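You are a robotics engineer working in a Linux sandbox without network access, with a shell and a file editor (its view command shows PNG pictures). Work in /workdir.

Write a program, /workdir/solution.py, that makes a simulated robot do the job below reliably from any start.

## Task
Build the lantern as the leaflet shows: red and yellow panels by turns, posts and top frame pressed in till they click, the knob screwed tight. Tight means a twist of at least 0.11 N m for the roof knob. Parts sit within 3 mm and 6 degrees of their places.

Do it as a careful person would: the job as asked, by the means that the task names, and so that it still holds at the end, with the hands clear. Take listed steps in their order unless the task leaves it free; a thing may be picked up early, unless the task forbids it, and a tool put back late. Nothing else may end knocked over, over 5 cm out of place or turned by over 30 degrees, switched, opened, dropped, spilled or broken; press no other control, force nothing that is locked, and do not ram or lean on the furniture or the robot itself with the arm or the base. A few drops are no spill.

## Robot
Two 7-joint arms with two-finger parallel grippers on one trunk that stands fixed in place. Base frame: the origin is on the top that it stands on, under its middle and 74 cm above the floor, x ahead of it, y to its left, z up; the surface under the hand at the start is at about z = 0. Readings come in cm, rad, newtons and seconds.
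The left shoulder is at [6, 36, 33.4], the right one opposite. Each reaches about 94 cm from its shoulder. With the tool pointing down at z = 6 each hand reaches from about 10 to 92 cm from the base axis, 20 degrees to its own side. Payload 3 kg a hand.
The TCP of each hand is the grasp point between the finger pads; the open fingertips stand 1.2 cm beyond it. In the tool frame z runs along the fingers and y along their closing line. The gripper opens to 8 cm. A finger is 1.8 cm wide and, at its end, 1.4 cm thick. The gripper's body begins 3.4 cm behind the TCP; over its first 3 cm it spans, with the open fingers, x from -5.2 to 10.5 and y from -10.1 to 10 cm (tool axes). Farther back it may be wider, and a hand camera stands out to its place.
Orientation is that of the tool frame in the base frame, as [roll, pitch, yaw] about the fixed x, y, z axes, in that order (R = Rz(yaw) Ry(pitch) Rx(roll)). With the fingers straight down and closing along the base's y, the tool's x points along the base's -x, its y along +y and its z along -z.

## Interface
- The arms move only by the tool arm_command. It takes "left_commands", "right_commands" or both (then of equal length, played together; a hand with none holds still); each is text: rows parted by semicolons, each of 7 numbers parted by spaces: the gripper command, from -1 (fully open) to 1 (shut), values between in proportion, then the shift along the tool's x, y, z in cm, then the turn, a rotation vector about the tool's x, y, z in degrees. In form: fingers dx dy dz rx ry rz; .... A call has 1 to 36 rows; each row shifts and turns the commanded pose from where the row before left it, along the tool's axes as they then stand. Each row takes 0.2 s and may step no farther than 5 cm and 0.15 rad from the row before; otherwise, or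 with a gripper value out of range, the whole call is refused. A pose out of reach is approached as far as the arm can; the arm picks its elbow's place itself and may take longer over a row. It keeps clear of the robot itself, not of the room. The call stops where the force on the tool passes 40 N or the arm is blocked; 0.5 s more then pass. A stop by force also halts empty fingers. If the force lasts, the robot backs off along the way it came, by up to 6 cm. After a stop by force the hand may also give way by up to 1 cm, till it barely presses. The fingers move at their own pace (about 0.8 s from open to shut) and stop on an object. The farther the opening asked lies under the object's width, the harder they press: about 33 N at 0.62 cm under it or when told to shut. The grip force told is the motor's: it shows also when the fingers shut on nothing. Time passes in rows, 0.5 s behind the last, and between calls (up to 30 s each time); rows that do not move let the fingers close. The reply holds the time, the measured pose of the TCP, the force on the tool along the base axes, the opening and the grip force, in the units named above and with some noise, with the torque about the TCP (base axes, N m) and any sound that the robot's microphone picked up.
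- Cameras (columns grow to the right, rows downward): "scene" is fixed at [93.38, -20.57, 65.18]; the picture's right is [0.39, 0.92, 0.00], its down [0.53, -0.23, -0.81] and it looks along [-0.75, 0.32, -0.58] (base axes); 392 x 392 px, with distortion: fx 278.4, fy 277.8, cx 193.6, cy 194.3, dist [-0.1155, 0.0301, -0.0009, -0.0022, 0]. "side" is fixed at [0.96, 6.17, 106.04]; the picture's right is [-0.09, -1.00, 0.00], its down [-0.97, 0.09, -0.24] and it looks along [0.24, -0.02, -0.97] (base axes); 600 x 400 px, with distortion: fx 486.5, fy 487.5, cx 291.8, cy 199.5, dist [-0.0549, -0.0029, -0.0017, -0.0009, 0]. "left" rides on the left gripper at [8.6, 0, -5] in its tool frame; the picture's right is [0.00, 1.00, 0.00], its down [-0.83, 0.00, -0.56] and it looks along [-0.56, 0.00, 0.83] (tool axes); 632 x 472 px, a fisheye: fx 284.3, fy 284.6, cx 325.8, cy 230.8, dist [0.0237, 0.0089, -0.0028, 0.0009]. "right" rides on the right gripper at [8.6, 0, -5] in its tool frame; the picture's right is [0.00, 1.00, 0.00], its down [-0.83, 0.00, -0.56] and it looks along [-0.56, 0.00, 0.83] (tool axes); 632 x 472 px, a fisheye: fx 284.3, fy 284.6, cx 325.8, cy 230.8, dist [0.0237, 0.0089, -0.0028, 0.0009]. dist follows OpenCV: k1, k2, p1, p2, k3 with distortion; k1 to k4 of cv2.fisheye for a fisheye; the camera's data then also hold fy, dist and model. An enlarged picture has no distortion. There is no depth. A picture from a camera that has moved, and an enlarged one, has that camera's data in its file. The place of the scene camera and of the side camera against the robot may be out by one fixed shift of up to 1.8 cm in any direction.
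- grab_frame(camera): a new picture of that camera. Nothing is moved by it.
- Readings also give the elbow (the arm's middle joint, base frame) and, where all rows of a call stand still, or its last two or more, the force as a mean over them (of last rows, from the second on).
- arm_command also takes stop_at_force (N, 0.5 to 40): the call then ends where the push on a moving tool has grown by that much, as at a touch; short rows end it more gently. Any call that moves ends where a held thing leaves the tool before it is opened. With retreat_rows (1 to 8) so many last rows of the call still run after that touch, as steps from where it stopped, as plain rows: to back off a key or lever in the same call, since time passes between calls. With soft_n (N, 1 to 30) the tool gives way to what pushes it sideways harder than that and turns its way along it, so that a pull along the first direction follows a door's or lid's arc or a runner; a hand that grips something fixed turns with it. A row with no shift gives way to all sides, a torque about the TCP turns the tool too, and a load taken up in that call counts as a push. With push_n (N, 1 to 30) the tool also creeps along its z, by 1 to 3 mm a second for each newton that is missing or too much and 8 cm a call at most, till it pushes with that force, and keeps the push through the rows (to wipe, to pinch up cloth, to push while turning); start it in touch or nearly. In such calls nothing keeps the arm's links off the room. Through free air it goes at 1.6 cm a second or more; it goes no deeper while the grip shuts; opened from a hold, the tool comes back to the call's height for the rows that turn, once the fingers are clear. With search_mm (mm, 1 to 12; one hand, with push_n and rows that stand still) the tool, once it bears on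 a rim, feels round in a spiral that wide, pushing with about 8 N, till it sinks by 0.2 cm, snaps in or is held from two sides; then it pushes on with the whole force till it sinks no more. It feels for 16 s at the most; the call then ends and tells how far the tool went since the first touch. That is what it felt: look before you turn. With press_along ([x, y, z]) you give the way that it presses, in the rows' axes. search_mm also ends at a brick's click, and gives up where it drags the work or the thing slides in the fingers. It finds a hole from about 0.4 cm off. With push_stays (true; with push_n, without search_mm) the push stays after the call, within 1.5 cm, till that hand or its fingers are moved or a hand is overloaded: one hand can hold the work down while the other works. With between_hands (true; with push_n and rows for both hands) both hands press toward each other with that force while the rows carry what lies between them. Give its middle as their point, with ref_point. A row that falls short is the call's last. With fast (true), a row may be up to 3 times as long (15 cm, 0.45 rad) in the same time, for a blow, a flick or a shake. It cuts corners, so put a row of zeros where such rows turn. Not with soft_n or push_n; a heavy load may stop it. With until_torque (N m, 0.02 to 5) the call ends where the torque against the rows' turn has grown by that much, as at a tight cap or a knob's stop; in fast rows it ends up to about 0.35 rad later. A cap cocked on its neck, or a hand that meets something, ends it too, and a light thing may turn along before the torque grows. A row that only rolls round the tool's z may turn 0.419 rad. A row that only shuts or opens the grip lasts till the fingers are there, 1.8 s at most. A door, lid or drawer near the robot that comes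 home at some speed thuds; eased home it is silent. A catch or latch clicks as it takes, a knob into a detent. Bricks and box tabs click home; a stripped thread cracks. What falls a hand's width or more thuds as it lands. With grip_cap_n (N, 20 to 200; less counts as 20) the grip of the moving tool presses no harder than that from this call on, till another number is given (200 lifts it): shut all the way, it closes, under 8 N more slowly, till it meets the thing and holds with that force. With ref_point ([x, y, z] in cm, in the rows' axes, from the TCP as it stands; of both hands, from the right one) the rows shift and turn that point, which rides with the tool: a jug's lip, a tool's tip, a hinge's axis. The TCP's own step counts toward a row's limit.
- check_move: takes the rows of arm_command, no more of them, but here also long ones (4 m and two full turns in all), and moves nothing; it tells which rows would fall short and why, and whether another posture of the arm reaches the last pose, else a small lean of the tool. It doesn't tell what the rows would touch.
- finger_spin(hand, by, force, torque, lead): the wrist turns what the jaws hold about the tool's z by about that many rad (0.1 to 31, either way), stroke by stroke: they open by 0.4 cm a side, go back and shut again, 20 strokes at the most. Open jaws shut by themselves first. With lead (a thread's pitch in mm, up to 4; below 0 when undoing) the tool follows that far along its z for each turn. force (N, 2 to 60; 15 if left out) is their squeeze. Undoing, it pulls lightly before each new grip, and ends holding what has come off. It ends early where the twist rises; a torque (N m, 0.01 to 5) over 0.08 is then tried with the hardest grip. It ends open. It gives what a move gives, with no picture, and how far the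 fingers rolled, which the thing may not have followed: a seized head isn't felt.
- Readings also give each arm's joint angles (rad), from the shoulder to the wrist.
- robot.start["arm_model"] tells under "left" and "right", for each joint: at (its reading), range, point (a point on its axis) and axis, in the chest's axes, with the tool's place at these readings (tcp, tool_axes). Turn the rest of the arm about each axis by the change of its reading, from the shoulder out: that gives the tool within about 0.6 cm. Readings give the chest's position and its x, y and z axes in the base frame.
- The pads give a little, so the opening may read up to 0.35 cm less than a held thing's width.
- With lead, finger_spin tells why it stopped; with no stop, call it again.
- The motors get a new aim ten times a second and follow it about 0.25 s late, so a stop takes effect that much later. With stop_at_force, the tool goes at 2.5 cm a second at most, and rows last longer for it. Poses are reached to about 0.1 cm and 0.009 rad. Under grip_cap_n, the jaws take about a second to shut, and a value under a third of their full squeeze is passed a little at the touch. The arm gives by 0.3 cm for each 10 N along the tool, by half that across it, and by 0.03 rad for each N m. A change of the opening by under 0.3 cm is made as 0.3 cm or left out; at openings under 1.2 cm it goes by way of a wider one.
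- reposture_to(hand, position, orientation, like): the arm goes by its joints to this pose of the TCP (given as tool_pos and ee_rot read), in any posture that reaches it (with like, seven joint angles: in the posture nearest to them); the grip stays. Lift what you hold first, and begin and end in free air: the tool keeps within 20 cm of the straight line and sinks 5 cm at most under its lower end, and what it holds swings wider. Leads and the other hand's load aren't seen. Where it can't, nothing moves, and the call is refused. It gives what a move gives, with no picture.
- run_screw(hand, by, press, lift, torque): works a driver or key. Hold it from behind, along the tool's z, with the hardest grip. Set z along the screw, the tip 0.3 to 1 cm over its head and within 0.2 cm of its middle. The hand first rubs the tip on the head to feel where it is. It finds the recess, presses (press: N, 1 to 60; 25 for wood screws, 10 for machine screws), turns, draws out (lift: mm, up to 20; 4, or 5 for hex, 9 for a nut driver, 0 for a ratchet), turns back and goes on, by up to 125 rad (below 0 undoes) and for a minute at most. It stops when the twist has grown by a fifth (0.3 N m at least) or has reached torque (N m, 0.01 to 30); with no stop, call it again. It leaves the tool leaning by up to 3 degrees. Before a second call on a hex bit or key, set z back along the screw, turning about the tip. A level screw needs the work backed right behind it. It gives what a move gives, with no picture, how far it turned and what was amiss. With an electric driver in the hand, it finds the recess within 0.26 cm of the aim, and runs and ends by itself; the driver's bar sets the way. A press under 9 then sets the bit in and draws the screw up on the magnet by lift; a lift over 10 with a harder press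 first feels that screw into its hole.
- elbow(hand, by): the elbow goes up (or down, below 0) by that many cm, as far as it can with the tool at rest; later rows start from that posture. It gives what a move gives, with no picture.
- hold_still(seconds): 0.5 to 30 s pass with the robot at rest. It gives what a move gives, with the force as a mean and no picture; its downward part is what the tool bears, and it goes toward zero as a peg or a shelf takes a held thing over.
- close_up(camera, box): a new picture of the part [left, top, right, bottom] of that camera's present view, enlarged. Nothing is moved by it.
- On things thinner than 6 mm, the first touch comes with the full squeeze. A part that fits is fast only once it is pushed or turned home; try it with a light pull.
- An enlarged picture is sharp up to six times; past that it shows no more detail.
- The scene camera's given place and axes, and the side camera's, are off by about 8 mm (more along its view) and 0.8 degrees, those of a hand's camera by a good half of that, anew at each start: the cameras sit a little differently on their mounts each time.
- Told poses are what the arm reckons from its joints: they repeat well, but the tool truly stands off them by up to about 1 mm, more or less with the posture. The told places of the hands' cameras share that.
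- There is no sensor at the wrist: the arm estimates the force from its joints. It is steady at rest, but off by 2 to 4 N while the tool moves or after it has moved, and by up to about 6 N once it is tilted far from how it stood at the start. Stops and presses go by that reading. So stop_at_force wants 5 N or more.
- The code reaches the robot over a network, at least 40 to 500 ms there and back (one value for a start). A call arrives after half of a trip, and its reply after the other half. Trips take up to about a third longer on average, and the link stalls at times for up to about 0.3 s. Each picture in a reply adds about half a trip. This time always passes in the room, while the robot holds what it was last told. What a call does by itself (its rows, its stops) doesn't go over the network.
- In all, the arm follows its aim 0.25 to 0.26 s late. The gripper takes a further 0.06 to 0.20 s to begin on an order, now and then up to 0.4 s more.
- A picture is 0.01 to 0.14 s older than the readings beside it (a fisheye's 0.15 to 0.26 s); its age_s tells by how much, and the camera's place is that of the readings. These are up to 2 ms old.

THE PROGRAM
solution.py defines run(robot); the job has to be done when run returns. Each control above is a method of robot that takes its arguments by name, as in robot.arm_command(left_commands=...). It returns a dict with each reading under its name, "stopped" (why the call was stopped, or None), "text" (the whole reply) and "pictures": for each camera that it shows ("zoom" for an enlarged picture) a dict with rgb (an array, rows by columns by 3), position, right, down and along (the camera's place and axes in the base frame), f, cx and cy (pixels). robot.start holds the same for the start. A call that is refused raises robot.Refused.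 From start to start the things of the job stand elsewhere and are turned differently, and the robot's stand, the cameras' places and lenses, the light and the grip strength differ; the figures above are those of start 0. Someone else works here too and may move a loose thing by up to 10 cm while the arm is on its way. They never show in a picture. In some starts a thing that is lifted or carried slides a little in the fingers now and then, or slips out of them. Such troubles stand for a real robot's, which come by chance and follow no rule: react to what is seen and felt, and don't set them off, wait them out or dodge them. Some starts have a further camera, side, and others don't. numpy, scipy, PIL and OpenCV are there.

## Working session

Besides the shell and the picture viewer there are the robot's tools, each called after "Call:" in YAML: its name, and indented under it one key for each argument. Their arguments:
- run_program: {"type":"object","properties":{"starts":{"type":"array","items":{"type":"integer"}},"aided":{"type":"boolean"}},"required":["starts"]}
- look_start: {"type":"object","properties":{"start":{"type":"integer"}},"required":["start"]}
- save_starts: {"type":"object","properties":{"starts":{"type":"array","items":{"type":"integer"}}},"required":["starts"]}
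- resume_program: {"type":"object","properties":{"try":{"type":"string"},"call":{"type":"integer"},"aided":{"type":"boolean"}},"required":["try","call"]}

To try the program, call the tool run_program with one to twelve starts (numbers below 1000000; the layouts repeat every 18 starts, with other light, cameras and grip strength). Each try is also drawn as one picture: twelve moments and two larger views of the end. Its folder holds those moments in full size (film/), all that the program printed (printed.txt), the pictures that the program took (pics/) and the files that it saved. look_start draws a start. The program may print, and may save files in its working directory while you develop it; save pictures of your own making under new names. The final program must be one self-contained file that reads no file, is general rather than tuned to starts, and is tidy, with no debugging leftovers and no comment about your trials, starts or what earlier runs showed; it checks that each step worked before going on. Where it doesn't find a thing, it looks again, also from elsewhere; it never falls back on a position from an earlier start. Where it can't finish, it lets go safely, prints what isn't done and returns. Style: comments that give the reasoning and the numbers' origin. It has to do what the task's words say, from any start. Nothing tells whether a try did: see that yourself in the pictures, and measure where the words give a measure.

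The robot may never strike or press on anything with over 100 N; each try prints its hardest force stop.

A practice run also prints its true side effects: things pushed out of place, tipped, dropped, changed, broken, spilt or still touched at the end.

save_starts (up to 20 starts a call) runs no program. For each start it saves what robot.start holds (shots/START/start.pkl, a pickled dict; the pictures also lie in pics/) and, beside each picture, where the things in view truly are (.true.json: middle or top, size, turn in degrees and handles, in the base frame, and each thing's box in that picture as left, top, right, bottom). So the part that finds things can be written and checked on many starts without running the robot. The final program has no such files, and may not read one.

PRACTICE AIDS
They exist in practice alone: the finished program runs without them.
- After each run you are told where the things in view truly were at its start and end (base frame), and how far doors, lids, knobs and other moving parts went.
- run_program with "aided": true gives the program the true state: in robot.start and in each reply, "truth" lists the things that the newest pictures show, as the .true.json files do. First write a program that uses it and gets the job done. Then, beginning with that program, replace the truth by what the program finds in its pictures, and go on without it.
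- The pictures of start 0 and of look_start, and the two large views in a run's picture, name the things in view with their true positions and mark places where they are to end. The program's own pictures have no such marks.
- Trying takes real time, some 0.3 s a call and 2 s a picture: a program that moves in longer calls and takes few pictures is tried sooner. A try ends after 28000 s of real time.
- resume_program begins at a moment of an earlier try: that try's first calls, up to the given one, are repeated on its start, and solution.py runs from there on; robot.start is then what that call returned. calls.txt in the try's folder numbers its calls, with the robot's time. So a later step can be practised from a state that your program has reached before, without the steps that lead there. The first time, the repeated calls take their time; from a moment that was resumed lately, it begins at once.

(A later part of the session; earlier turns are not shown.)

```bash
cd /workdir && sed -n 362,600p runs/057_start198/log.txt | grep -v settle | cut -c1-170
```

```text
 774 ===== red panel (36.57 40.31 0.60 T0.0 y89.9) 740.8 call 726
 777 WAY 3.5 left (36.57 40.31 9.50 t0.0 h90 y-90) -> (33.62 0.33 10.10 t0.3 h-174 y27) True 0.3
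 780 travel left (41.57 40.30 16.50 t0.0 h90 y-90) [ 0.058 -0.007 -0.01   0.     0.002 -0.002] None via z26
 782   fit#56 red panel  (36.41 40.43 0.60 T1.5 y89.8) step [ 0.11  0.16 -0.  ] [ 1.5 -0.  -0.1] share 1.00 n50 dbt [0.08 0.06 0.05]
 788 gripped red panel 0.24 [0.002 0.    0.014]
 794 travel left (35.45 -3.23 25.11 t0.3 h-174 y27) [ 0.144  0.065  0.161 -0.    -0.002  0.003] None via z25
 796   fit#57 red panel framed (35.28 -3.28 16.04 T0.1 y-153.2) step [0.01 0.01 0.01] [0.1 0.2 0.3] share 0.85 n39 dbt [0.1  0.04 0.1 ]
 798   fit#58 lantern  (31.30 4.94 -0.00 T0.2 y27.4) step [ 0.   -0.02  0.01] [-0.1  0.1  0.2] share 0.80 n654 dbt [0.02 0.02 0.03]
 814    ! 752 arm_command ['stopped in row 1 (left hand): the force on the tool changed by as much as was asked; the commanded pose now li']
 814  touch -0.018 [0. 0.] [0.066 0.01 ] [-1.9  1.2  0.4]
 822   fit#59 red panel  (33.70 0.33 1.23 T0.4 y-152.5) step [-0.01 -0.    0.02] [ 0.2 -0.   0.1] share 1.00 n60 dbt [0.05 0.03 0.08]
 822 ===== red panel (23.97 40.34 0.60 T0.0 y89.9) 788.2 call 759
 824 twisted [ 0.143 -0.19   0.785  2.709  0.232  0.576  1.206]
 828 UNTWIST left (42.03 4.84 40.02 t0.2 h40 y-50) [ 0.695 -0.257  0.016  2.176  0.009  1.223 -0.171]
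 828 WAY 12.4 left (23.97 40.34 10.20 t30.0 h-0 y-0) -> (36.45 40.43 10.20 t30.0 h-0 y-0) False 4.4
 831 travel left (30.78 40.32 16.96 t30.0 h-0 y-0) [ 0.15  -0.036 -0.029 -0.001 -0.    -0.007] None via z40
 832   fit#60 red panel  (23.73 40.45 0.60 T1.4 y90.0) step [ 0.11  0.24 -0.  ] [-1.4  0.1  0.1] share 1.00 n50 dbt [0.03 0.04 0.05]
 839 gripped red panel 4.38 [-0.004  0.     0.006]
 843 travel left (36.45 40.43 25.20 t30.0 h-0 y-0) [-0.002  0.076 -0.005 -0.001 -0.     0.   ] None via z26
 845   fit#61 red panel framed (36.06 40.39 15.62 T2.5 y89.7) step [-0.03  0.01 -0.03] [-0.1  2.5  0.1] share 0.99 n73 dbt [0.05 0.02 0.04]
 846   fit#62 slot  (36.41 40.39 0.60 T0.0 y89.8) step [-0.03  0.04  0.  ] [-0.  -0.   0.1] share 1.00 n36 dbt [0.02 0.02 0.02]
 858    ! 786 arm_command ['stopped in row 1 (left hand): the force on the tool changed by as much as was asked; the commanded pose now li']
 858  touch 1.587 [0. 0.] [-0.027 -0.062] [-2.8 -0.3 -0.1]
 866    ! 793 arm_command ['stopped in row 1 (left hand): the force on the tool changed by as much as was asked; the commanded pose now li']
 866  touch 1.587 [0.   0.13] [-0.067 -0.032] [-1.5 -0.4  1.3]
 874    ! 799 arm_command ['stopped in row 1 (left hand): the force on the tool changed by as much as was asked; the commanded pose now li']
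 874  touch 1.567 [ 0.   -0.13] [-0.107 -0.101] [-1.7  0.2  0.3]
 883    ! 806 arm_command ['stopped in row 1 (left hand): the force on the tool changed by as much as was asked; the commanded pose now li']
 883  touch -0.033 [0.   0.26] [0.023 0.008] [-1.7 -0.3  0.6]
 886 ===== red panel (36.41 40.39 0.60 T0.0 y89.8) 849.3 call 809
 886 twisted [ 1.909  0.375 -1.984  2.672  0.281  1.141 -0.372]
 891 UNTWIST left (42.04 40.37 39.98 t0.2 h-13 y8) [-0.105 -0.618 -0.012  2.482 -0.009  1.281  0.03 ]
 892 WAY 4.3 left (36.41 40.39 10.20 t0.0 h-161 y-90) -> (34.06 9.34 10.80 t0.2 h149 y147) True 0.3
 894 travel left (41.41 40.38 17.20 t0.0 h-161 y-90) [ 0.011 -0.012 -0.101  0.    -0.    -0.003] None via z40
 897   fit#63 red panel  (36.17 40.88 0.59 T2.2 y89.8) step [ 0.49  0.25 -0.01] [ 2.2  0.  -0. ] share 0.30 n15 dbt [0.15 0.18 0.05]
 897 SETBACK the red panel isn't where it was
 897 ===== red panel (36.41 40.39 0.60 T0.0 y89.8) 863.0 call 818
 897 FIRST 1.8 0 left (40.92 42.94 25.23 t15.0 h30 y-150)
 899 travel left (40.92 42.94 25.23 t15.0 h30 y-150) [-0.022 -0.019 -0.006  0.007  0.004  0.003] None via z26
 901   fit#64 red panel  (36.44 40.59 0.60 T1.0 y89.9) step [ 0.2  -0.03 -0.  ] [ 1. -0.  0.] share 0.34 n16 dbt [0.06 0.21 0.05]
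 903 seek red panel (36.12 40.48 0.60 T0.0 y110.0) 0.69
 906 twisted [ 0.489 -0.438 -0.714  2.602 -0.197  1.133 -2.658]
 909 UNTWIST left (41.97 42.94 40.02 t0.2 h20 y11) [-0.183 -0.606 -0.005  2.473 -0.003  1.278  0.01 ]
 909 FIRST 2.3 0 left (35.93 40.43 25.92 t0.0 h-180 y0)
 911 travel left (35.93 40.43 25.92 t0.0 h-180 y0) [-0.116 -0.021  0.083 -0.001  0.004  0.   ] None via z40
 913 seek red panel (35.73 40.14 0.60 T0.0 y86.9) 0.774
 917   fit#65 red panel framed (35.69 40.36 0.57 T0.8 y91.4) step [-0.35 -0.07 -0.03] [ 0.7  0.4 -4.7] share 0.35 n49 dbt [0.05 0.04 0.07]
 918   fit#66 red panel framed (36.55 40.46 12.66 t0.8 h-83 y90) step [ 0.46  0.18 -0.04] [ 0.8  0.1 -5.8] share 0.42 n60 dbt [0.05 0.04 0.06]
 918   fit#67 red panel framed (36.06 40.46 0.61 T1.7 y93.4) step [0.18 0.08 0.01] [ 0.3  1.7 -4.9] share 0.32 n45 dbt [0.05 0.04 0.07]
 918   fit#68 red panel framed (35.98 40.36 12.71 t0.5 h-107 y90) step [-0.04  0.07  0.01] [ 0.5 -0.1 -7.9] share 0.38 n54 dbt [0.04 0.04 0.06]
 918   fit#69 red panel framed (35.89 40.26 0.61 T0.7 y104.2) step [-0.02  0.07  0.01] [-0.5  0.5 -1. ] share 0.28 n38 dbt [0.05 0.04 0.07]
 918   fit#70 red panel framed (35.69 40.42 12.71 t0.3 h44 y106) step [-0.3   0.16  0.01] [-0.2  0.2  1.1] share 0.24 n35 dbt [0.06 0.04 0.06]
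 918   fit#71 red panel framed (36.66 40.38 12.62 t5.7 h1 y-90) step [0.27 0.16 0.33] [ 1.3  3.2 -0.8] share 0.73 n108 dbt [0.06 0.03 0.08]
 918   fit#72 red panel framed (35.54 40.39 0.52 T5.3 y-90.1) step [0.31 0.19 0.27] [ 1.4  2.9 -0.9] share 0.83 n120 dbt [0.05 0.03 0.08]
 918 identify red panel (35.54 40.39 0.52 T5.3 y-90.1) 0.833 0.888 #72
 920 WAY 4.0 left (36.37 40.40 9.38 t5.3 h1 y90) -> (34.07 9.34 10.10 t0.2 h149 y147) True 0.3
 923 travel left (41.69 40.40 16.37 t5.3 h1 y90) [ 0.072 -0.003  0.073 -0.003 -0.002  0.005] None via z26
 924   fit#73 red panel  (35.46 40.40 0.52 T5.3 y90.1) step [ 0.01  0.08 -0.  ] [-0.   0.   0.2] share 0.98 n49 dbt [0.09 0.07 0.05]
 931 gripped red panel 0.24 [ 0.01 -0.    0.02]
 944 travel left (36.21 12.71 25.12 t0.2 h149 y147) [ 0.1    0.014 -0.082 -0.001  0.001  0.   ] None via z25
 946   fit#74 red panel framed (36.08 12.66 16.28 T0.1 y146.1) step [-0.02  0.05 -0.  ] [-0.  -0.2  1.3] share 0.80 n37 dbt [0.1  0.04 0.1 ]
 948   fit#75 lantern  (31.35 4.91 -0.02 T0.3 y27.5) step [ 0.03 -0.04 -0.01] [ 0.1 -0.1  0.1] share 0.84 n344 dbt [0.03 0.02 0.03]
 966    ! 866 arm_command ['stopped in row 1 (left hand): the force on the tool changed by as much as was asked; the commanded pose now li']
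 966  touch -0.112 [0. 0.] [ 0.025 -0.027] [-1.9  0.2  0.7]
 971   fit#76 red panel  (34.14 9.27 1.20 T1.3 y147.9) step [-0.02  0.01  0.  ] [-1.2 -0.   0.4] share 0.98 n59 dbt [0.05 0.03 0.08]
 971 ===== red panel (19.77 40.34 0.60 T0.0 y89.9) 939.1 call 873
 973 WAY 19.4 left (19.77 40.34 11.60 t45.0 h-0 y-0) -> (35.60 40.40 11.52 t45.0 h0 y0) False 4.4
 978 travel left (27.45 40.33 18.07 t45.0 h-0 y-0) [-0.093 -0.    -0.013  0.001  0.    -0.   ] None via z26
 979   fit#77 red panel  (19.53 40.45 0.60 T1.4 y90.0) step [ 0.1   0.24 -0.  ] [-1.4  0.1  0.1] share 1.00 n50 dbt [0.03 0.08 0.05]
 986 gripped red panel 4.38 [-0.01   0.    -0.001]
 988 travel left (35.59 40.40 26.52 t45.0 h0 y0) [-0.001 -0.111 -0.025  0.001  0.003 -0.004] None via z27
 991   fit#78 red panel framed (35.70 40.51 15.46 T0.3 y90.4) step [-0.07 -0.    0.04] [-0.  -0.1 -0.1] share 0.92 n68 dbt [0.08 0.04 0.05]
 992   fit#79 slot  (35.64 40.42 0.52 T0.0 y90.1) step [ 0.02 -0.05  0.  ] [0.  0.  0.1] share 0.31 n11 dbt [0.06 0.02 0.02]
1004    ! 899 arm_command ['stopped in row 1 (left hand): the force on the tool changed by as much as was asked; the commanded pose now li']
1004  touch 0.247 [0. 0.] [ 0.022 -0.022] [-0.9  0.   1. ]
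1006 ===== red panel (35.60 40.40 0.52 T0.0 y90.1) 981.4 call 902
1007 WAY 8.0 left (35.60 40.40 10.82 t0.0 h90 y-90) -> (26.11 5.14 11.46 t0.3 h179 y88) True 0.3
1010 travel left (40.60 40.40 17.82 t0.0 h90 y-90) [-0.002 -0.076  0.008  0.005 -0.001 -0.006] None via z26
1011   fit#80 red panel  (35.00 40.67 0.52 T2.0 y90.5) step [0.28 0.6  0.  ] [-2.   0.   0.4] share 0.18 n9 dbt [0.08 0.1  0.05]
1011 SETBACK the red panel isn't where it was
1011 ===== red panel (35.60 40.40 0.52 T0.0 y90.1) 987.9 call 908
1012 FIRST 1.1 0 left (40.10 42.95 25.15 t15.0 h30 y-150)
1014 travel left (40.10 42.95 25.15 t15.0 h30 y-150) [-0.046  0.008  0.034 -0.    -0.003  0.001] None via z26
1016   fit#81 red panel  (35.45 40.66 0.52 T0.5 y90.1) step [0.26 0.15 0.  ] [-0.5  0.   0.1] share 0.16 n8 dbt [0.06 0.18 0.05]
1017 seek red panel (26.43 36.00 0.75 t90.0 h-155 y70) 0.625
1020 twisted [ 0.464 -0.452 -0.693  2.621 -0.208  1.138 -2.648]
1023 UNTWIST left (41.99 42.96 40.02 t0.1 h-78 y12) [-0.202 -0.609  0.01   2.477  0.005  1.274  0.009]
1024 FIRST 5.0 0 left (37.08 36.62 18.70 t15.0 h-30 y150)
1028 travel left (37.08 36.62 18.70 t15.0 h-30 y150) [-0.031 -0.065 -0.001  0.001  0.001  0.005] None via z40
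1030 seek red panel (40.69 34.26 2.80 t90.0 h-49 y131) 0.561
1034   fit#82 red panel framed (34.09 39.79 -1.09 T10.9 y-86.6) step [-0.52 -0.1   0.33] [  1.4  -6.  -12.8] share 0.47 n70 dbt [0.09 0.04 0.15]
1034   fit#83 red panel framed (34.93 41.61 10.62 t10.1 h70 y-75) step [-0.9   0.    0.15] [ 1.  -9.4  0.2] share 0.26 n38 dbt [0.07 0.04 0.12]
1034   fit#84 red panel framed (35.49 40.95 9.60 t7.2 h51 y-82) step [-0.16 -0.31  0.09] [  0.6 -10.4  -6.5] share 0.27 n40 dbt [0.09 0.03 0.16]
1034   fit#85 red panel framed (33.67 39.63 -1.95 T10.7 y-86.4) step [-0.57 -0.34  0.48] [ -1.6  -7.1 -11.5] share 0.46 n68 dbt [0.08 0.03 0.15]
1034   fit#86 red panel framed (31.01 40.36 -2.26 T26.6 y165.1) step [-0.5  -0.08 -0.39] [-7.1 -1.5 -0.9] share 0.49 n55 dbt [0.07 0.04 0.13]
1034   fit#87 red panel framed (36.66 40.35 9.05 t27.0 h-10 y170) step [-0.26  0.34  0.12] [-0.1 -1.7  1.1] share 0.47 n58 dbt [0.05 0.04 0.1 ]
1034 identify red panel (34.09 39.79 -1.09 T10.9 y-86.6) 0.473 0.576 #87
1035 twisted [ 0.67  -0.428 -0.684  2.803 -0.464  0.976 -3.286]
1039 UNTWIST left (41.99 36.67 40.00 t0.2 h-126 y1) [-0.024 -0.632  0.005  2.492  0.     1.279  0.   ]
1039 FIRST 3.1 0 left (29.49 49.92 31.88 t15.0 h120 y-60)
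1041 travel left (29.49 49.92 31.88 t15.0 h120 y-60) [ 0.049  0.047  0.025  0.005 -0.002 -0.005] None via z40
1043 seek red panel (36.51 41.53 0.60 T0.0 y135.9) 0.546
1047   fit#88 red panel framed (34.95 41.07 -1.54 T8.3 y102.1) step [-0.38 -0.05 -0.03] [ 5.1 -1.2 -6.8] share 0.18 n40 dbt [0.06 0.04 0.09]
1047   fit#89 red panel framed (32.39 40.30 9.84 t18.6 h-179 y90) step [-0.27 -0.23 -0.35] [  2.6 -13.9 -18.4] share 0.58 n104 dbt [0.04 0.02 0.07]
1047   fit#90 red panel framed (32.77 40.66 10.65 t13.4 h168 y94) step [-0.69 -0.03 -0.14] [  0.5  -7.  -13.5] share 0.34 n61 dbt [0.05 0.03 0.08]
1047   fit#91 red panel framed (34.22 39.84 -0.88 T4.9 y93.0) step [-0.83 -0.13  0.26] [ -1.9   2.9 -14. ] share 0.34 n67 dbt [0.06 0.03 0.1 ]
1047   fit#92 red panel framed (31.66 41.80 -1.57 T27.1 y-40.4) step [-0.11  0.15 -0.03] [0.  3.5 2.4] share 0.29 n59 dbt [0.07 0.04 0.13]
1048   fit#93 red panel framed (37.06 40.71 9.32 t27.1 h-12 y-32) step [-0.11  0.17  0.09] [1.6 3.1 5.3] share 0.26 n53 dbt [0.06 0.04 0.11]
1048   fit#94 red panel framed (35.15 41.22 0.62 T0.6 y124.9) step [-0.38  0.23  0.02] [-0.5 -0.3 -1.9] share 0.17 n32 dbt [0.04 0.02 0.07]
1048   fit#95 red panel framed (35.24 41.38 12.69 t0.5 h113 y126) step [-0.23  0.29 -0.01] [-0.5 -0.2 -0.4] share 0.20 n33 dbt [0.04 0.02 0.06]
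1048   fit#96 red panel framed (40.02 43.17 6.97 t65.2 h31 y-170) step [-0.1  -0.15  0.24] [ 1.6 -5.  -5. ] share 0.14 n23 dbt [0.08 0.04 0.12]
1048   fit#97 red panel framed (31.07 36.86 1.99 T71.8 y152.2) step [ 0.16 -0.02 -0.36] [3.1 4.2 4.4] share 0.14 n22 dbt [0.08 0.05 0.13]
1048   fit#98 red panel framed (35.31 41.29 0.59 T0.5 y126.4) step [-0.16  0.28 -0.01] [-0.5 -0.1 -1.9] share 0.17 n32 dbt [0.04 0.02 0.06]
1048   fit#99 red panel framed (35.34 41.44 12.69 t0.4 h83 y129) step [-0.12  0.33 -0.01] [-0.4  0.1  0.9] share 0.15 n27 dbt [0.05 0.03 0.07]
1048 identify red panel (32.39 40.30 9.84 t18.6 h-179 y90) 0.581 0.376 #99
1049 FIRST 4.1 0 left (40.88 40.37 22.74 t20.0 h-0 y0)
1051 travel left (40.88 40.37 22.74 t20.0 h-0 y0) [ 0.049  0.067 -0.029  0.001  0.     0.003] None via z32
1053 seek red panel (36.46 41.55 0.60 T0.0 y135.3) 0.546
1058   fit#100 red panel framed (31.97 40.32 10.92 t19.0 h-180 y-90) step [-0.3   0.2  -0.37] [-2.6 -3.  -1.2] share 0.77 n179 dbt [0.03 0.02 0.07]
1058   fit#101 red panel framed (35.63 40.31 0.26 T19.0 y-90.3) step [-0.59  0.19  0.42] [-2.6 -3.  -1.2] share 0.84 n198 dbt [0.03 0.02 0.06]
1058 identify red panel (35.63 40.31 0.26 T19.0 y-90.3) 0.835 0.696 #101
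1059 WAY 21.2 left (32.50 40.31 9.34 t21.0 h-1 y-0) -> (23.70 40.45 10.20 t40.0 h-0 y-0) False 4.4
1061 travel left (38.77 40.26 16.22 t21.0 h-1 y-0) [-0.069 -0.038 -0.097 -0.005  0.001 -0.001] None via z26
1062   fit#102 red panel  (35.61 40.36 0.27 T18.8 y89.6) step [0.04 0.02 0.01] [ 0.2  0.1 -0.1] share 0.98 n61 dbt [0.04 0.02 0.05]
1067 gripped red panel 4.41 [ 0.005  0.    -0.079]
1071 travel left (23.65 40.45 25.13 t40.0 h-0 y-0) [ 0.009 -0.041  0.002 -0.001  0.     0.   ] None via z26
1073   fit#103 red panel framed (23.55 40.49 15.65 T1.6 y90.0) step [-0.05 -0.01 -0.11] [ 0.   1.6 -0.1] share 0.24 n18 dbt [0.09 0.04 0.05]
1083  first? 8.6 right (11.91 19.96 35.10 t65.0 h-120 y-120) right hand would fall short: row 12, 13, 14, 15 (row 12: the arm would meet the other arm; short by 5.7 cm an
1084 FIRST 13.0 1 right (12.85 21.59 51.37 t45.0 h-120 y-120)
1098 travel right (12.85 21.59 51.37 t45.0 h-120 y-120) [ 0.181  0.048 -0.023  0.002  0.002 -0.004] None via z51
1112   fit#104 red panel framed (23.95 40.56 15.65 T0.7 y90.3) step [-0.08  0.01 -0.14] [-0.1 -0.6 -0.5] share 0.35 n43 dbt [0.09 0.04 0.05]
1112   fit#105 red panel framed (20.69 40.59 16.96 T14.9 y90.3) step [ 1.11  0.   -0.45] [-0.2 14.9 -0.8] share 0.97 n138 dbt [0.05 0.02 0.03]
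1112   fit#106 red panel framed (20.70 40.78 15.07 T12.3 y91.5) step [ 0.98 -0.01 -0.12] [-0.2 12.2 -2.4] share 0.42 n60 dbt [0.13 0.03 0.13]
1114   fit#107 slot  (23.73 40.45 0.60 T0.0 y90.0) step [ 0.   -0.03  0.  ] [0. 0. 0.] share 0.00 n0 dbt [0.15 0.11 0.02]
1133    ! 982 arm_command ["left hand out of reach, approached as far as the arm can: row 1 (row 1: the arm would meet the robot's body; s", 'stopped in row 1 (left hand)
1133  touch 0.494 [0. 0.] [ 0.036 -0.047] [-0.6  0.5  0.3]
1136 ===== red panel (23.70 40.45 0.60 T0.0 y90.0) 1096.3 call 985
1138 twisted [ 0.794 -0.806 -0.89   2.698 -0.496  1.529  0.361]
1140 UNTWIST left (42.01 40.53 40.00 t0.1 h-29 y10) [-0.119 -0.618 -0.005  2.482 -0.003  1.279  0.049]
1140 WAY 25.9 left (23.70 40.45 10.20 t30.0 h-0 y-0) -> (35.60 40.40 10.12 t30.0 h0 y0) False 4.4
1142 travel left (30.51 40.45 16.96 t30.0 h-0 y-0) [-0.052  0.037  0.038 -0.001 -0.003 -0.   ] None via z40
1143   fit#108 red panel  (23.78 40.29 0.60 T0.4 y90.0) step [-0.16 -0.08  0.  ] [-0.4 -0.   0. ] share 0.32 n16 dbt [0.06 0.12 0.05]
1143 SETBACK the red panel isn't where it was
1143 ===== red panel (23.70 40.45 0.60 T0.0 y90.0) 1107.1 call 996
1144 FIRST 2.0 0 left (35.83 33.50 20.15 t45.0 h-30 y-30)
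1145 travel left (35.83 33.50 20.15 t45.0 h-30 y-30) [-0.031  0.017  0.008  0.002  0.001  0.001] None via z26
1147   fit#109 red panel  (23.49 40.77 0.60 T1.1 y89.9) step [0.32 0.21 0.  ] [-1.1  0.  -0. ] share 0.34 n17 dbt [0.06 0.15 0.05]
1148 seek red panel (23.91 40.70 0.60 T0.0 y84.9) 0.836
1151 FIRST 1.5 0 left (29.12 48.82 34.18 t15.0 h60 y-120)
1154 travel left (29.12 48.82 34.18 t15.0 h60 y-120) [ 0.061  0.036  0.024  0.     0.    -0.002] None via z34
1156 seek red panel (23.22 40.97 0.60 T0.0 y64.7) 0.729
1163   fit#110 red panel framed (26.82 40.22 0.52 T17.3 y90.0) step [ 0.32  0.23 -0.41] [ 0.1 -4.7  2.6] share 0.93 n106 dbt [0.04 0.02 0.09]
1163   fit#111 red panel framed (23.39 40.23 11.83 t16.3 h180 y90) step [ 0.38  0.23 -0.69] [ 0.2 -3.7  2.6] share 0.78 n101 dbt [0.05 0.03 0.1 ]
1163 identify red panel (26.82 40.22 0.52 T17.3 y90.0) 0.93 0.881 #111
1175  way? 27.9 right (23.96 40.24 9.69 t7.7 h1 y180) -> (35.60 40.40 10.12 t25.0 h-180 y0) False right hand would fall short: row 10, 11, 12, 13 (row 10: the arm would m
1183  way? 29.9 right (23.75 40.24 10.36 t7.7 h1 y180) -> (35.60 40.40 10.82 t25.0 h-180 y0) False right hand would fall short: row 10, 11, 12, 13 (row 10: the arm would 
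1191  way? 30.3 left (23.55 40.24 11.03 t22.7 h0 y180) -> (35.60 40.40 11.52 t40.0 h0 y-180) False left hand would fall short: row 14 (row 14: the arm would meet the robo
1200  way? 30.7 right (23.96 40.24 9.69 t2.7 h2 y180) -> (35.60 40.40 10.12 t20.0 h-180 y0) False right hand would fall short: row 10, 11, 12, 13 (row 10: the arm would m
1200 WAY 31.7 left (23.55 40.24 11.03 t27.7 h0 y-0) -> (35.60 40.40 11.52 t45.0 h0 y0) False 4.4
1203 travel left (30.22 40.24 17.82 t27.7 h0 y-0) [ 0.051  0.072  0.123 -0.004 -0.004  0.005] None via z38
1206   fit#112 red panel  (26.88 40.24 0.53 T17.5 y-90.1) step [-0.02  0.07  0.  ] [ 0.2 -0.1 -0.1] share 1.00 n74 dbt [0.03 0.02 0.04]
1213 gripped red panel 4.41 [-0.07   0.     0.008]
1215    ! 1059 arm_command ['stopped in row 4 (left hand): the held thing left the tool; the commanded pose is now the measured one']
1215 travel left (35.55 40.40 26.57 t45.0 h0 y0) [ 6.544  0.069  4.404  0.003  0.305 -0.001] stopped in row 4 (left hand): the held thing left the tool; the commanded pos
1215 SETBACK the red panel slipped out
1215 ===== red panel (25.22 40.32 0.15 t90.0 h-180 y45) 1150.3 call 1059
1216 twisted [-1.141 -0.944  1.058  2.808  0.552  1.482 -0.728]
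1218 UNTWIST left (42.02 40.29 40.01 t0.1 h-29 y9) [-0.113 -0.62  -0.003  2.484 -0.003  1.281  0.044]
```

```bash
cd /workdir && cat src/4_finding.py
```

```text
# ------------------------------------------------------------------------------------------------
# Finding things by their colours
# ------------------------------------------------------------------------------------------------

SEEN = 0.3          # colour score; a thing that is there scores from 0.35 (half hidden) to 0.9


def chroma(rgb):
    """Log ratios of red and blue to green, which light and shade leave alone."""
    return np.log(rgb[..., ::2] / rgb[..., 1:2])


def table_chroma(views):
    """The bare table's colour, against which a camera's colour cast is taken out. It is the
    commonest colour in front of the robot, at the table's height."""
    spots, found = lattice(np.arange(5, 60, 2), np.arange(-60, 61, 2), [0]), []
    for view in views:
        pixels = view.project(spots)
        found.append(chroma(sample(view.rgb, pixels[None])[0][view.usable(pixels)]))
    found = np.vstack(found)
    peers = [(length(found - colour) < 0.04).sum() * (colour[0] > colour[1]) for colour in found[::5]]
    typical = found[::5][np.argmax(peers)]
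    return np.median(found[length(found - typical) < 0.08], axis=0)


def colour_maps(view, table):
    """For each colour a picture that runs from -1 (surely not) over 1 (it) to 2 (vividly it). The
    limits lie halfway between the measured colours of the parts, relative to the table's."""
    red, blue = np.moveaxis(chroma(view.rgb) - table.astype(np.float32), -1, 0)
    cool = blue - red
    maps = {"blue": (cool - 0.42) / 0.12,
            "red": (red - 0.45) / 0.12,
            "brown": (0.13 - np.hypot(red - 0.25, blue + 0.16)) / 0.06,
            "gold": np.minimum(-blue - 0.33, 0.55 - red) / 0.1,
            "amber": (-blue - 0.14) / 0.08,
            "straw": (0.11 - np.hypot(red - 0.06, blue + 0.18)) / 0.05,
            "pale": np.minimum((cool - 0.05) / 0.04, (0.4 - cool) / 0.1)}
    rows, columns = np.indices(red.shape)
    usable = view.usable(np.dstack([columns, rows])) & ~covered(view, view.blockers)
    return {name: np.clip(value, -1, 2) * usable for name, value in maps.items()}


def depths(view, spheres):
    """For each pixel the distance of the nearest sphere that covers it; infinite where none does."""
    image = np.full(view.rgb.shape[:2], np.inf, np.float32)
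    spheres = spheres[np.argsort(-length(spheres[:, :3] - view.eye))]
    rays = spheres[:, :3] - view.eye
    near = (unit(rays) @ view.pose[:3, 2] > 0.1) & (length(rays) > spheres[:, 3])
    for pixel, distance, radius in zip(view.project(spheres[near, :3]), length(rays[near]), spheres[near, 3]):
        size = int(1.1 * view.picture["f"] * radius / distance) + 1
        cv2.circle(image, (int(pixel[0]), int(pixel[1])), size, distance, -1)
    return image


def covered(view, spheres, margin=0.4):
    """The part of the picture that the spheres cover."""
    return np.isfinite(depths(view, spheres + [0, 0, 0, margin]))


def around(point, radius=13):
    """The area in which a thing is sought first: it may have been moved by 10 cm."""
    return [(middle - radius, middle + radius) for middle in point[:2]]


class Search:
    """Scores poses of one kind against the colours in some views.

    Where a known thing covers the picture nothing speaks against a pose, since the thing may hide
    it. Only a vivid colour speaks for it there, and none that the thing has itself."""

    def __init__(self, kind, views, known):
        self.kind, self.marks, self.layers = kind, kind.marks, []
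        for view in views:
            maps = {colour: np.minimum(view.colours[colour], 1) for colour, _, _ in kind.marks}
            pieces = [(other, covered(view, moved_balls(pose, other.spheres)))
                      for thing in known if thing.kind is not TRAY for other, pose in thing.pieces]
            for colour, image in maps.items():
                for other, mask in sorted(pieces, key=lambda piece: colour in piece[0].colours):
                    image[mask] = np.maximum(view.colours[colour][mask] - 1, 0) * (colour not in other.colours)
            self.layers.append((view, maps))

    def agreements(self, poses):
        """For each group of marks, how well the views bear it out at each pose: from -1 to 1."""
        trusts = [np.minimum(1, 40 / length(poses[:, :3, 3] - view.eye)) ** 2 * self.kind.facing(poses, view.eye)
                  for view, _ in self.layers]
        for colour, sign, points in self.marks:
            marks, total, weight = apply(poses, points), 0, 0.1
            for (view, maps), trust in zip(self.layers, trusts):
                value = sample(maps[colour], view.project(marks))
                total = total + trust * sign * value.mean(1)
                weight = weight + trust * (0.25 + 0.75 * (value != 0).mean(1))
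            yield total / weight

    def scores(self, poses):
        """About 1 for a pose that all views confirm; 0 or less where there is nothing."""
        groups = list(self.agreements(poses.astype(np.float32)))
        # Bare table meets every "should not", so the worst group of marks counts for half.
        return (np.min(groups, axis=0) + np.mean(groups, axis=0)) / 2

    def refine(self, poses, sigma, rounds=7, brood=500):
        """The best pose near the given ones, by a random search that narrows, and its score."""
        for k in range(rounds):
            parents = poses[RANDOM.integers(len(poses), size=brood)]
            steps = RANDOM.normal(size=(brood, 6)) * sigma * 0.7 ** k
            children = parents.copy()
            children[:, :3, :3] = Rotation.from_rotvec(steps[:, 3:]).as_matrix() @ parents[:, :3, :3]
            children[:, :3, 3] += steps[:, :3] + (parents - children)[:, :3, :3] @ self.kind.middle
            poses = np.vstack([poses, children])
            scores = self.scores(poses)
            poses = poses[np.argsort(-scores)[:10]]
        return poses[0], scores.max()

    def seeds(self, spots, rests, yaws=None):
        """For each rest pose in each direction: the 20 best of all spots for it, and their scores."""
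        for rest in rests:
            period = self.kind.period if abs(rest[2, 2]) > 0.9 else 360
            for yaw in yaws or np.arange(0, max(period, 1), 15):
                poses = np.repeat([turn("z", yaw) @ self.kind.centred(rest)], len(spots), 0)
                poses[:, :3, 3] += spots
                scores = self.scores(poses)
                top = np.argsort(-scores)[:20]
                yield poses[top], scores[top]

    def best(self, spots, rests, yaws=None):
        poses, scores = map(np.concatenate, zip(*self.seeds(spots, rests, yaws)))
        size = np.ptp(self.kind.spheres[:, :2], axis=0).max()
        return self.refine(poses[np.argsort(-scores)[:20]], spread(0.4 + 0.03 * size, 0, 0, 8))


def patch_near(view, image, point, radius):
    """Pixels along the border of the main patches of a colour round a point, and their area in cm2."""
    scale, centre = view.picture["f"] / length(point - view.eye), view.project(point)
    mask = cv2.morphologyEx((image > 0.2).astype(np.uint8), cv2.MORPH_OPEN, np.ones((3, 3)))
    borders = [border[:, 0] for border in cv2.findContours(mask, cv2.RETR_EXTERNAL, cv2.CHAIN_APPROX_NONE)[0]]
    areas = np.array([cv2.contourArea(border) / scale ** 2 * (length(border.mean(0) - centre) < radius * scale)
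                      for border in borders] + [0])
    main = np.flatnonzero(areas > max(0.15, 0.2 * areas.max()))
    if not len(main):
        return None, 0
    border = np.vstack([borders[k] for k in main])
    return border[np.linspace(0, len(border) - 1, 24).astype(int)], areas[main].sum()


class CloseSearch(Search):
    """A search for a part whose place is roughly known, but which may lie anyhow.

    From some sides the marks beside a small part lie in front of it. So these are left out, and a
    pose has to account for the part's whole patch of colour instead."""

    def __init__(self, thing, views, table):
        kind = thing.kind
        super().__init__(kind, views, [other for other in table.things if other is not thing])
        self.table, self.guess = table, apply(thing.pose, kind.marks[0][2]).mean(0)
        radius = 2 + 0.6 * np.ptp(kind.marks[0][2], axis=0).max()
        patches = [(view, *patch_near(view, maps[kind.marks[0][0]], self.guess, radius)) for view, maps in self.layers]
        largest = max(area for _, _, area in patches)
        self.borders = [(view, border) for view, border, area in patches if area > 0.15 * largest and kind.small]
        if self.borders:
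            self.marks = kind.marks[:1]

    def agreements(self, poses):
        yield from super().agreements(poses)
        centres, misses = apply(poses, self.kind.spheres[:, :3]), []
        for view, border in self.borders:
            apart = cdist(view.project(centres).reshape(-1, 2), border).reshape(len(poses), -1, len(border))
            apart *= (length(centres - view.eye) / view.picture["f"])[..., None]
            misses.append(np.clip((apart - self.kind.spheres[:, 3:]).min(1), 0, 1.5).mean(1))
        if misses:
            yield 1 - 3 * np.mean(misses, axis=0)

    def askew(self, anchor):
        """The best poses that differ from one another, however turned: a part may lean on another thing."""
        poses = np.tile(np.eye(4), (3000, 1, 1))
        poses[:, :3, :3] = Rotation.random(len(poses), random_state=RANDOM).as_matrix()
        poses[:, :3, 3] = anchor - apply(poses, self.marks[0][2]).mean(1)
        poses = poses[np.argsort(-self.scores(poses))]
        for _ in range(4):
            yield self.refine(poses[:1], spread(0.6, 0.6, 10, 10), 9, 200)
            alike = poses[:, :3, 2] @ poses[0, :3, 2] > 0.9
            poses = poses[~(alike & (np.abs(poses[:, :3, 1] @ poses[0, :3, 1]) > (0.9 if self.kind.period else -1)))]

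    def candidates(self):
        """Likely poses, the best first, each with how far it may be off. Lying level counts for more."""
        def misses(point):
            return np.concatenate([point - self.guess]
                                  + [view.project(point) - border.mean(0) for view, border in self.borders])

        anchor = least_squares(misses, self.guess).x        # the point that shows in the middle of the patches
        seeds = list(self.seeds(self.table.spots(*around(anchor, 3.5), 0.5), self.kind.rests))
        top = max(scores[0] for _, scores in seeds)
        found = [(*self.refine(poses, spread(0.3, 0, 0, 4), 4, 100), spread(0.3, 0.08, 0.7, 5))
                 for poses, scores in seeds if scores[0] > top - 0.3]
        found += [(pose, score - 0.1, spread(0.4, 0.4, 5, 5)) for pose, score in self.askew(anchor)]
        found.sort(key=lambda entry: -entry[1])
        return [(pose, sigma) for pose, score, sigma in found[:30] if score > found[0][1] - 0.2]


class RimSearch(Search):
    """A search for a panel that has fallen among the lantern's parts. These hide or tinge much of
    its colour, so it goes mainly by the step from the painted field to the dark rim."""

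    def __init__(self, thing, views, table):
        kind = self.kind = thing.kind
        self.rim = chosen(kind.outline(np.array([0, 9, 5])), slice(1, 60, 3))      # the field's four sides
        self.centre, self.layers = table.lantern.middle, []
        alike = np.vstack([NO_BALLS] + [moved_balls(pose, part.spheres) for other in table.things
                                        if other is not thing for part, pose in other.pieces
                                        if part is YELLOW or kind is RED and part in (RED, POST, ROOF)])
        for view in views:
            scale = view.picture["f"] / length(self.centre - view.eye)      # px to the cm
            # For each of 16 directions, how far (cm) each pixel is from an edge that darkens that way.
            fall = -scale * np.dstack(np.gradient(np.log(view.rgb[..., 0]))[::-1])
            gaps = [cv2.distanceTransform(np.uint8((length(fall) < 1.2) | (unit(fall) @ way < 0.93)), cv2.DIST_L2, 3)
                    for way in circle(1, 0, 16)[:, :2]]
            # Where its colour shows and no known part accounts for that.
            patch = np.uint8((view.colours[kind.marks[0][0]] > 0.2) & ~covered(view, alike, 0.15))
            patch = cv2.morphologyEx(patch, cv2.MORPH_OPEN, np.ones((3, 3)))
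            known = depths(view, np.vstack([table.spheres(thing) * [1, 1, 1, 0.85], view.blockers]))
            self.layers.append((view, np.array(gaps) / scale, patch, known))

    @staticmethod
    def places(view, points, known):
        """The rows and columns of the points, and which of them stand free in front of the known things."""
        pixels = view.project(points)
        column, row = np.moveaxis(np.clip(pixels, 0, np.array(known.shape[::-1]) - 1).astype(int), -1, 0)
        return (row, column), view.usable(pixels) & (length(points - view.eye) < known[row, column] - 0.6)

    def scores(self, poses):
        total = 0
        for view, gaps, patch, known in self.layers:
            away = ((view.eye - poses[:, :3, 3]) * poses[:, :3, 1]).sum(1) < 0
            faces = np.where(away[:, None, None], poses @ turn("z", 180), poses)
            points = apply(faces, self.rim.points)
            along, out = (view.project(apply(faces, self.rim.points + 0.1 * way)) - view.project(points)
                          for way in (self.rim.along, self.rim.across))
            out -= unit(along) * (out * unit(along)).sum(-1, keepdims=True)
            ways = np.rint(np.arctan2(out[..., 1], out[..., 0]) * 8 / np.pi).astype(int) % 16
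            where, free = self.places(view, points, known)
            rim = (free * (1 - 2.5 * np.minimum(gaps[(ways, *where)], 0.6))).mean(1)
            where, free = self.places(view, apply(poses, self.kind.marks[0][2]), known)
            total = total + (rim + (free * patch[where]).mean(1)) * self.kind.facing(poses, view.eye)
        return total / len(self.layers)

    def candidates(self):
        """The likeliest poses of those whose field holds a point that shows its colour from most sides."""
        points, votes = self.centre + RANDOM.uniform([-13, -13, -6], [13, 13, 9], (100000, 3)), 0
        for view, _, patch, known in self.layers:
            where, free = self.places(view, points, known)
            votes = votes + free * (patch[where] - 0.3)
        poses = np.tile(np.eye(4), (40000, 1, 1))
        poses[:, :3, :3] = Rotation.random(len(poses), random_state=RANDOM).as_matrix()
        held = apply(poses, RANDOM.uniform([-1.7, 0, 1.7], [1.7, 0, 10.5], (len(poses), 1, 3)))[:, 0]
        poses[:, :3, 3] = RANDOM.choice(points[np.argsort(-votes)[:150]], len(poses)) - held
        found = [self.refine(poses[k][None], spread(0.6, 0.6, 8, 8), 8, 200)
                 for k in np.argsort(-self.scores(poses))[:30]]
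        return sorted(found, key=lambda entry: -entry[1])[:4]


class Blot(Kind):
    """Just a bit of a kind's colour, at any height: that shows however the part has come to lie."""
    spheres = balls(np.zeros((1, 3)), 0.3)
    rests = [shift(0, 0, height) for height in (1, 2.5, 4, 6, 9, 13)]

    def __init__(self, kind):
        self.marks = [(kind.marks[0][0], 1, circle(0.25, 0, 3))]


class Thing:
    def __init__(self, kind, pose, known=False):
        self.kind, self.pose = kind, pose
        self.known = known          # its pose is known well enough to choose a grip
        self.set_down = 0           # how often it has been set down for a new grip
        self.stuck = 0              # how often no grip could move it
        self.failed = []            # the arms and tool poses with which it went wrong
        self.perch = None           # its place on the lantern, if it fell while over that

    @property
    def spheres(self):
        return moved_balls(self.pose, self.kind.spheres)

    @property
    def pieces(self):
        """The kinds and poses of the parts that it is made of."""
        return [(kind, self.pose @ seat) for kind, seat in getattr(self.kind, "parts", [(self.kind, STANDING)])]

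    @property
    def middle(self):
        return self.spheres[:, :3].mean(0)

    def fell_at(self, point):
        """Guesses that it lies under the point."""
        self.pose = self.kind.rests[:2][-1]
        self.pose = shift(*(point - self.middle)[:2]) @ self.pose

    def found_at(self, pose):
        """Of the upright poses that look alike, it takes the one that is turned the least."""
        if self.kind.period and pose[2, 2] > 0.9:
            turned = heading(pose[:3, 0]) - heading(self.pose[:3, 0])
            pose = pose @ turn("z", wrapped(turned, self.kind.period) - turned)
        self.pose = pose


class Table:
    """What is known to stand on the table."""
    AREA = (-8, 70), (-64, 64)      # as far as the arms can work

    def __init__(self):
        self.things, self.lantern = [], None
        self.stands = {POST: [], RED: [], YELLOW: []}     # the trays' sockets and slots
        self.racks = NO_BALLS                             # their walls, which are 1.6 cm high

    def of(self, kind):
        return [thing for thing in self.things if thing.kind is kind]

    def spheres(self, *without):
        return np.vstack([NO_BALLS] + [thing.spheres for thing in self.things if thing not in without])

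    def floor(self, points):
        """The height of the top under each point: the base, a tray's floor or the table."""
        heights = np.zeros(len(points))
        for tray in self.of(TRAY):
            heights[np.all(np.abs(apply(inverse(tray.pose), points)[:, :2]) < TRAY.half, 1)] = TRAY.floor
        if self.lantern in self.things:
            heights[length(points[:, :2] - self.lantern.pose[:2, 3]) < 6.8] = BASE.top
        return heights

    def spots(self, xs, ys, step):
        points = lattice(np.arange(*xs, step), np.arange(*ys, step), [0])
        return points + self.floor(points)[:, None] * UP

    def search(self, kind, views, *without):
        return Search(kind, views, [thing for thing in self.things if thing not in without])

    def find(self, kind, views, area=AREA, rests=None, yaws=None, without=()):
        """The likeliest pose of a thing of this kind, and its score."""
        step = np.clip(np.ptp(kind.marks[0][2], axis=0).max() / 7, 0.5 if kind is CANDLE else 0.9, 2.5)
        spots = self.spots(*area, step) * [1, 1, not isinstance(kind, (Tray, Lantern))]
        return self.search(kind, views, *without).best(spots, rests or kind.rests, yaws)

    def seek(self, thing, views, area):
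        """Moves the thing's pose to where it shows best; returns whether it shows well enough."""
        pose, score = self.find(thing.kind, views, area, without=[thing])
        note("seek", thing.kind.name, describe(pose), score)  #DEV
        if thing.kind.small and score < 0.45:
            blot, strength = self.find(Blot(thing.kind), views, area, without=[thing])
            note("  blot", describe(blot), strength)  #DEV
            if strength > 0.55:
                marks = apply(pose, thing.kind.marks[0][2])
                pose, score = shift(*(blot[:3, 3] - marks.mean(0))) @ pose, strength
        if score > SEEN:
            thing.found_at(pose)
        return score > SEEN

    def read_racks(self, views):
        """Each tray has a row of six places, 4.2 cm apart, along one of its long sides."""
        def rows(offset):
            return [np.array([tray.pose @ shift(4.2 * (k - 2.5), side * offset, TRAY.floor) @ turn("z", 90)
                              for k in range(6)]) for tray in self.of(TRAY) for side in (-1, 1)]

        search = self.search(POST, views)
        sockets = max(rows(10.75), key=lambda row: search.scores(row).sum())
        self.things += [Thing(POST, pose, known=True) for pose in sockets]
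        searches = self.search(RED, views), self.search(YELLOW, views)
        slots = max(rows(9.75), key=lambda row: np.maximum(*(s.scores(row) for s in searches)).sum())
        # Only a panel's top shows past its neighbours, and only where it is seen from the side.
        votes, tops = np.zeros(6), apply(slots, lattice([-1.4, -0.7, 0.7, 1.4], [0], [8.5, 9.2, 9.9]))
        for view in views:
            sight = tops.mean(1) - view.eye
            facing = np.abs(unit(sight) @ slots[0][:3, 1]) * (40 / length(sight)) ** 2
            redness = np.minimum(view.colours["red"], 1) - np.minimum(view.colours["straw"], 1)
            votes += facing * sample(redness, view.project(tops)).mean(1)
        self.things += [Thing(RED if vote > np.median(votes) else YELLOW, pose, known=True)
                        for pose, vote in zip(slots, votes)]
        self.racks = balls(np.vstack([*apply(sockets, UP[None]), *apply(slots, SLOT.spheres[:, :3])]), 0.7)
        slots = list(slots)
        self.stands = {POST: list(sockets), RED: slots, YELLOW: slots}

    def is_stand(self, kind, pose):
        """Whether a part with this pose stands in a socket or slot of a tray."""
        stands = self.stands.get(kind, ())
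        return pose[2, 2] > 0.97 and any(length(stand[:3, 3] - pose[:3, 3]) < 1.2 for stand in stands)

    def racked(self, thing):
        return self.is_stand(thing.kind, thing.pose)

    def has_panel_at(self, pose, without):
        """Whether a known panel has its painted field where a panel with this pose would."""
        return any(length(((place - pose) @ shift(0, 0, 6.1))[:3, 3]) < 1 for thing in self.things
                   if thing is not without for kind, place in thing.pieces if isinstance(kind, Panel))

    def remember_stand(self, thing):
        """A part measured in its rack shows exactly where that socket or slot is."""
        stands = self.stands[thing.kind]
        mouth = apply(thing.pose, 1.5 * UP[None])[0]
        nearest = np.argmin([length(stand[:3, 3] - mouth) for stand in stands])
        stands[nearest] = shift(*mouth[:2], thing.pose[2, 3]) @ turn("z", heading(thing.pose[:3, 0]))
```

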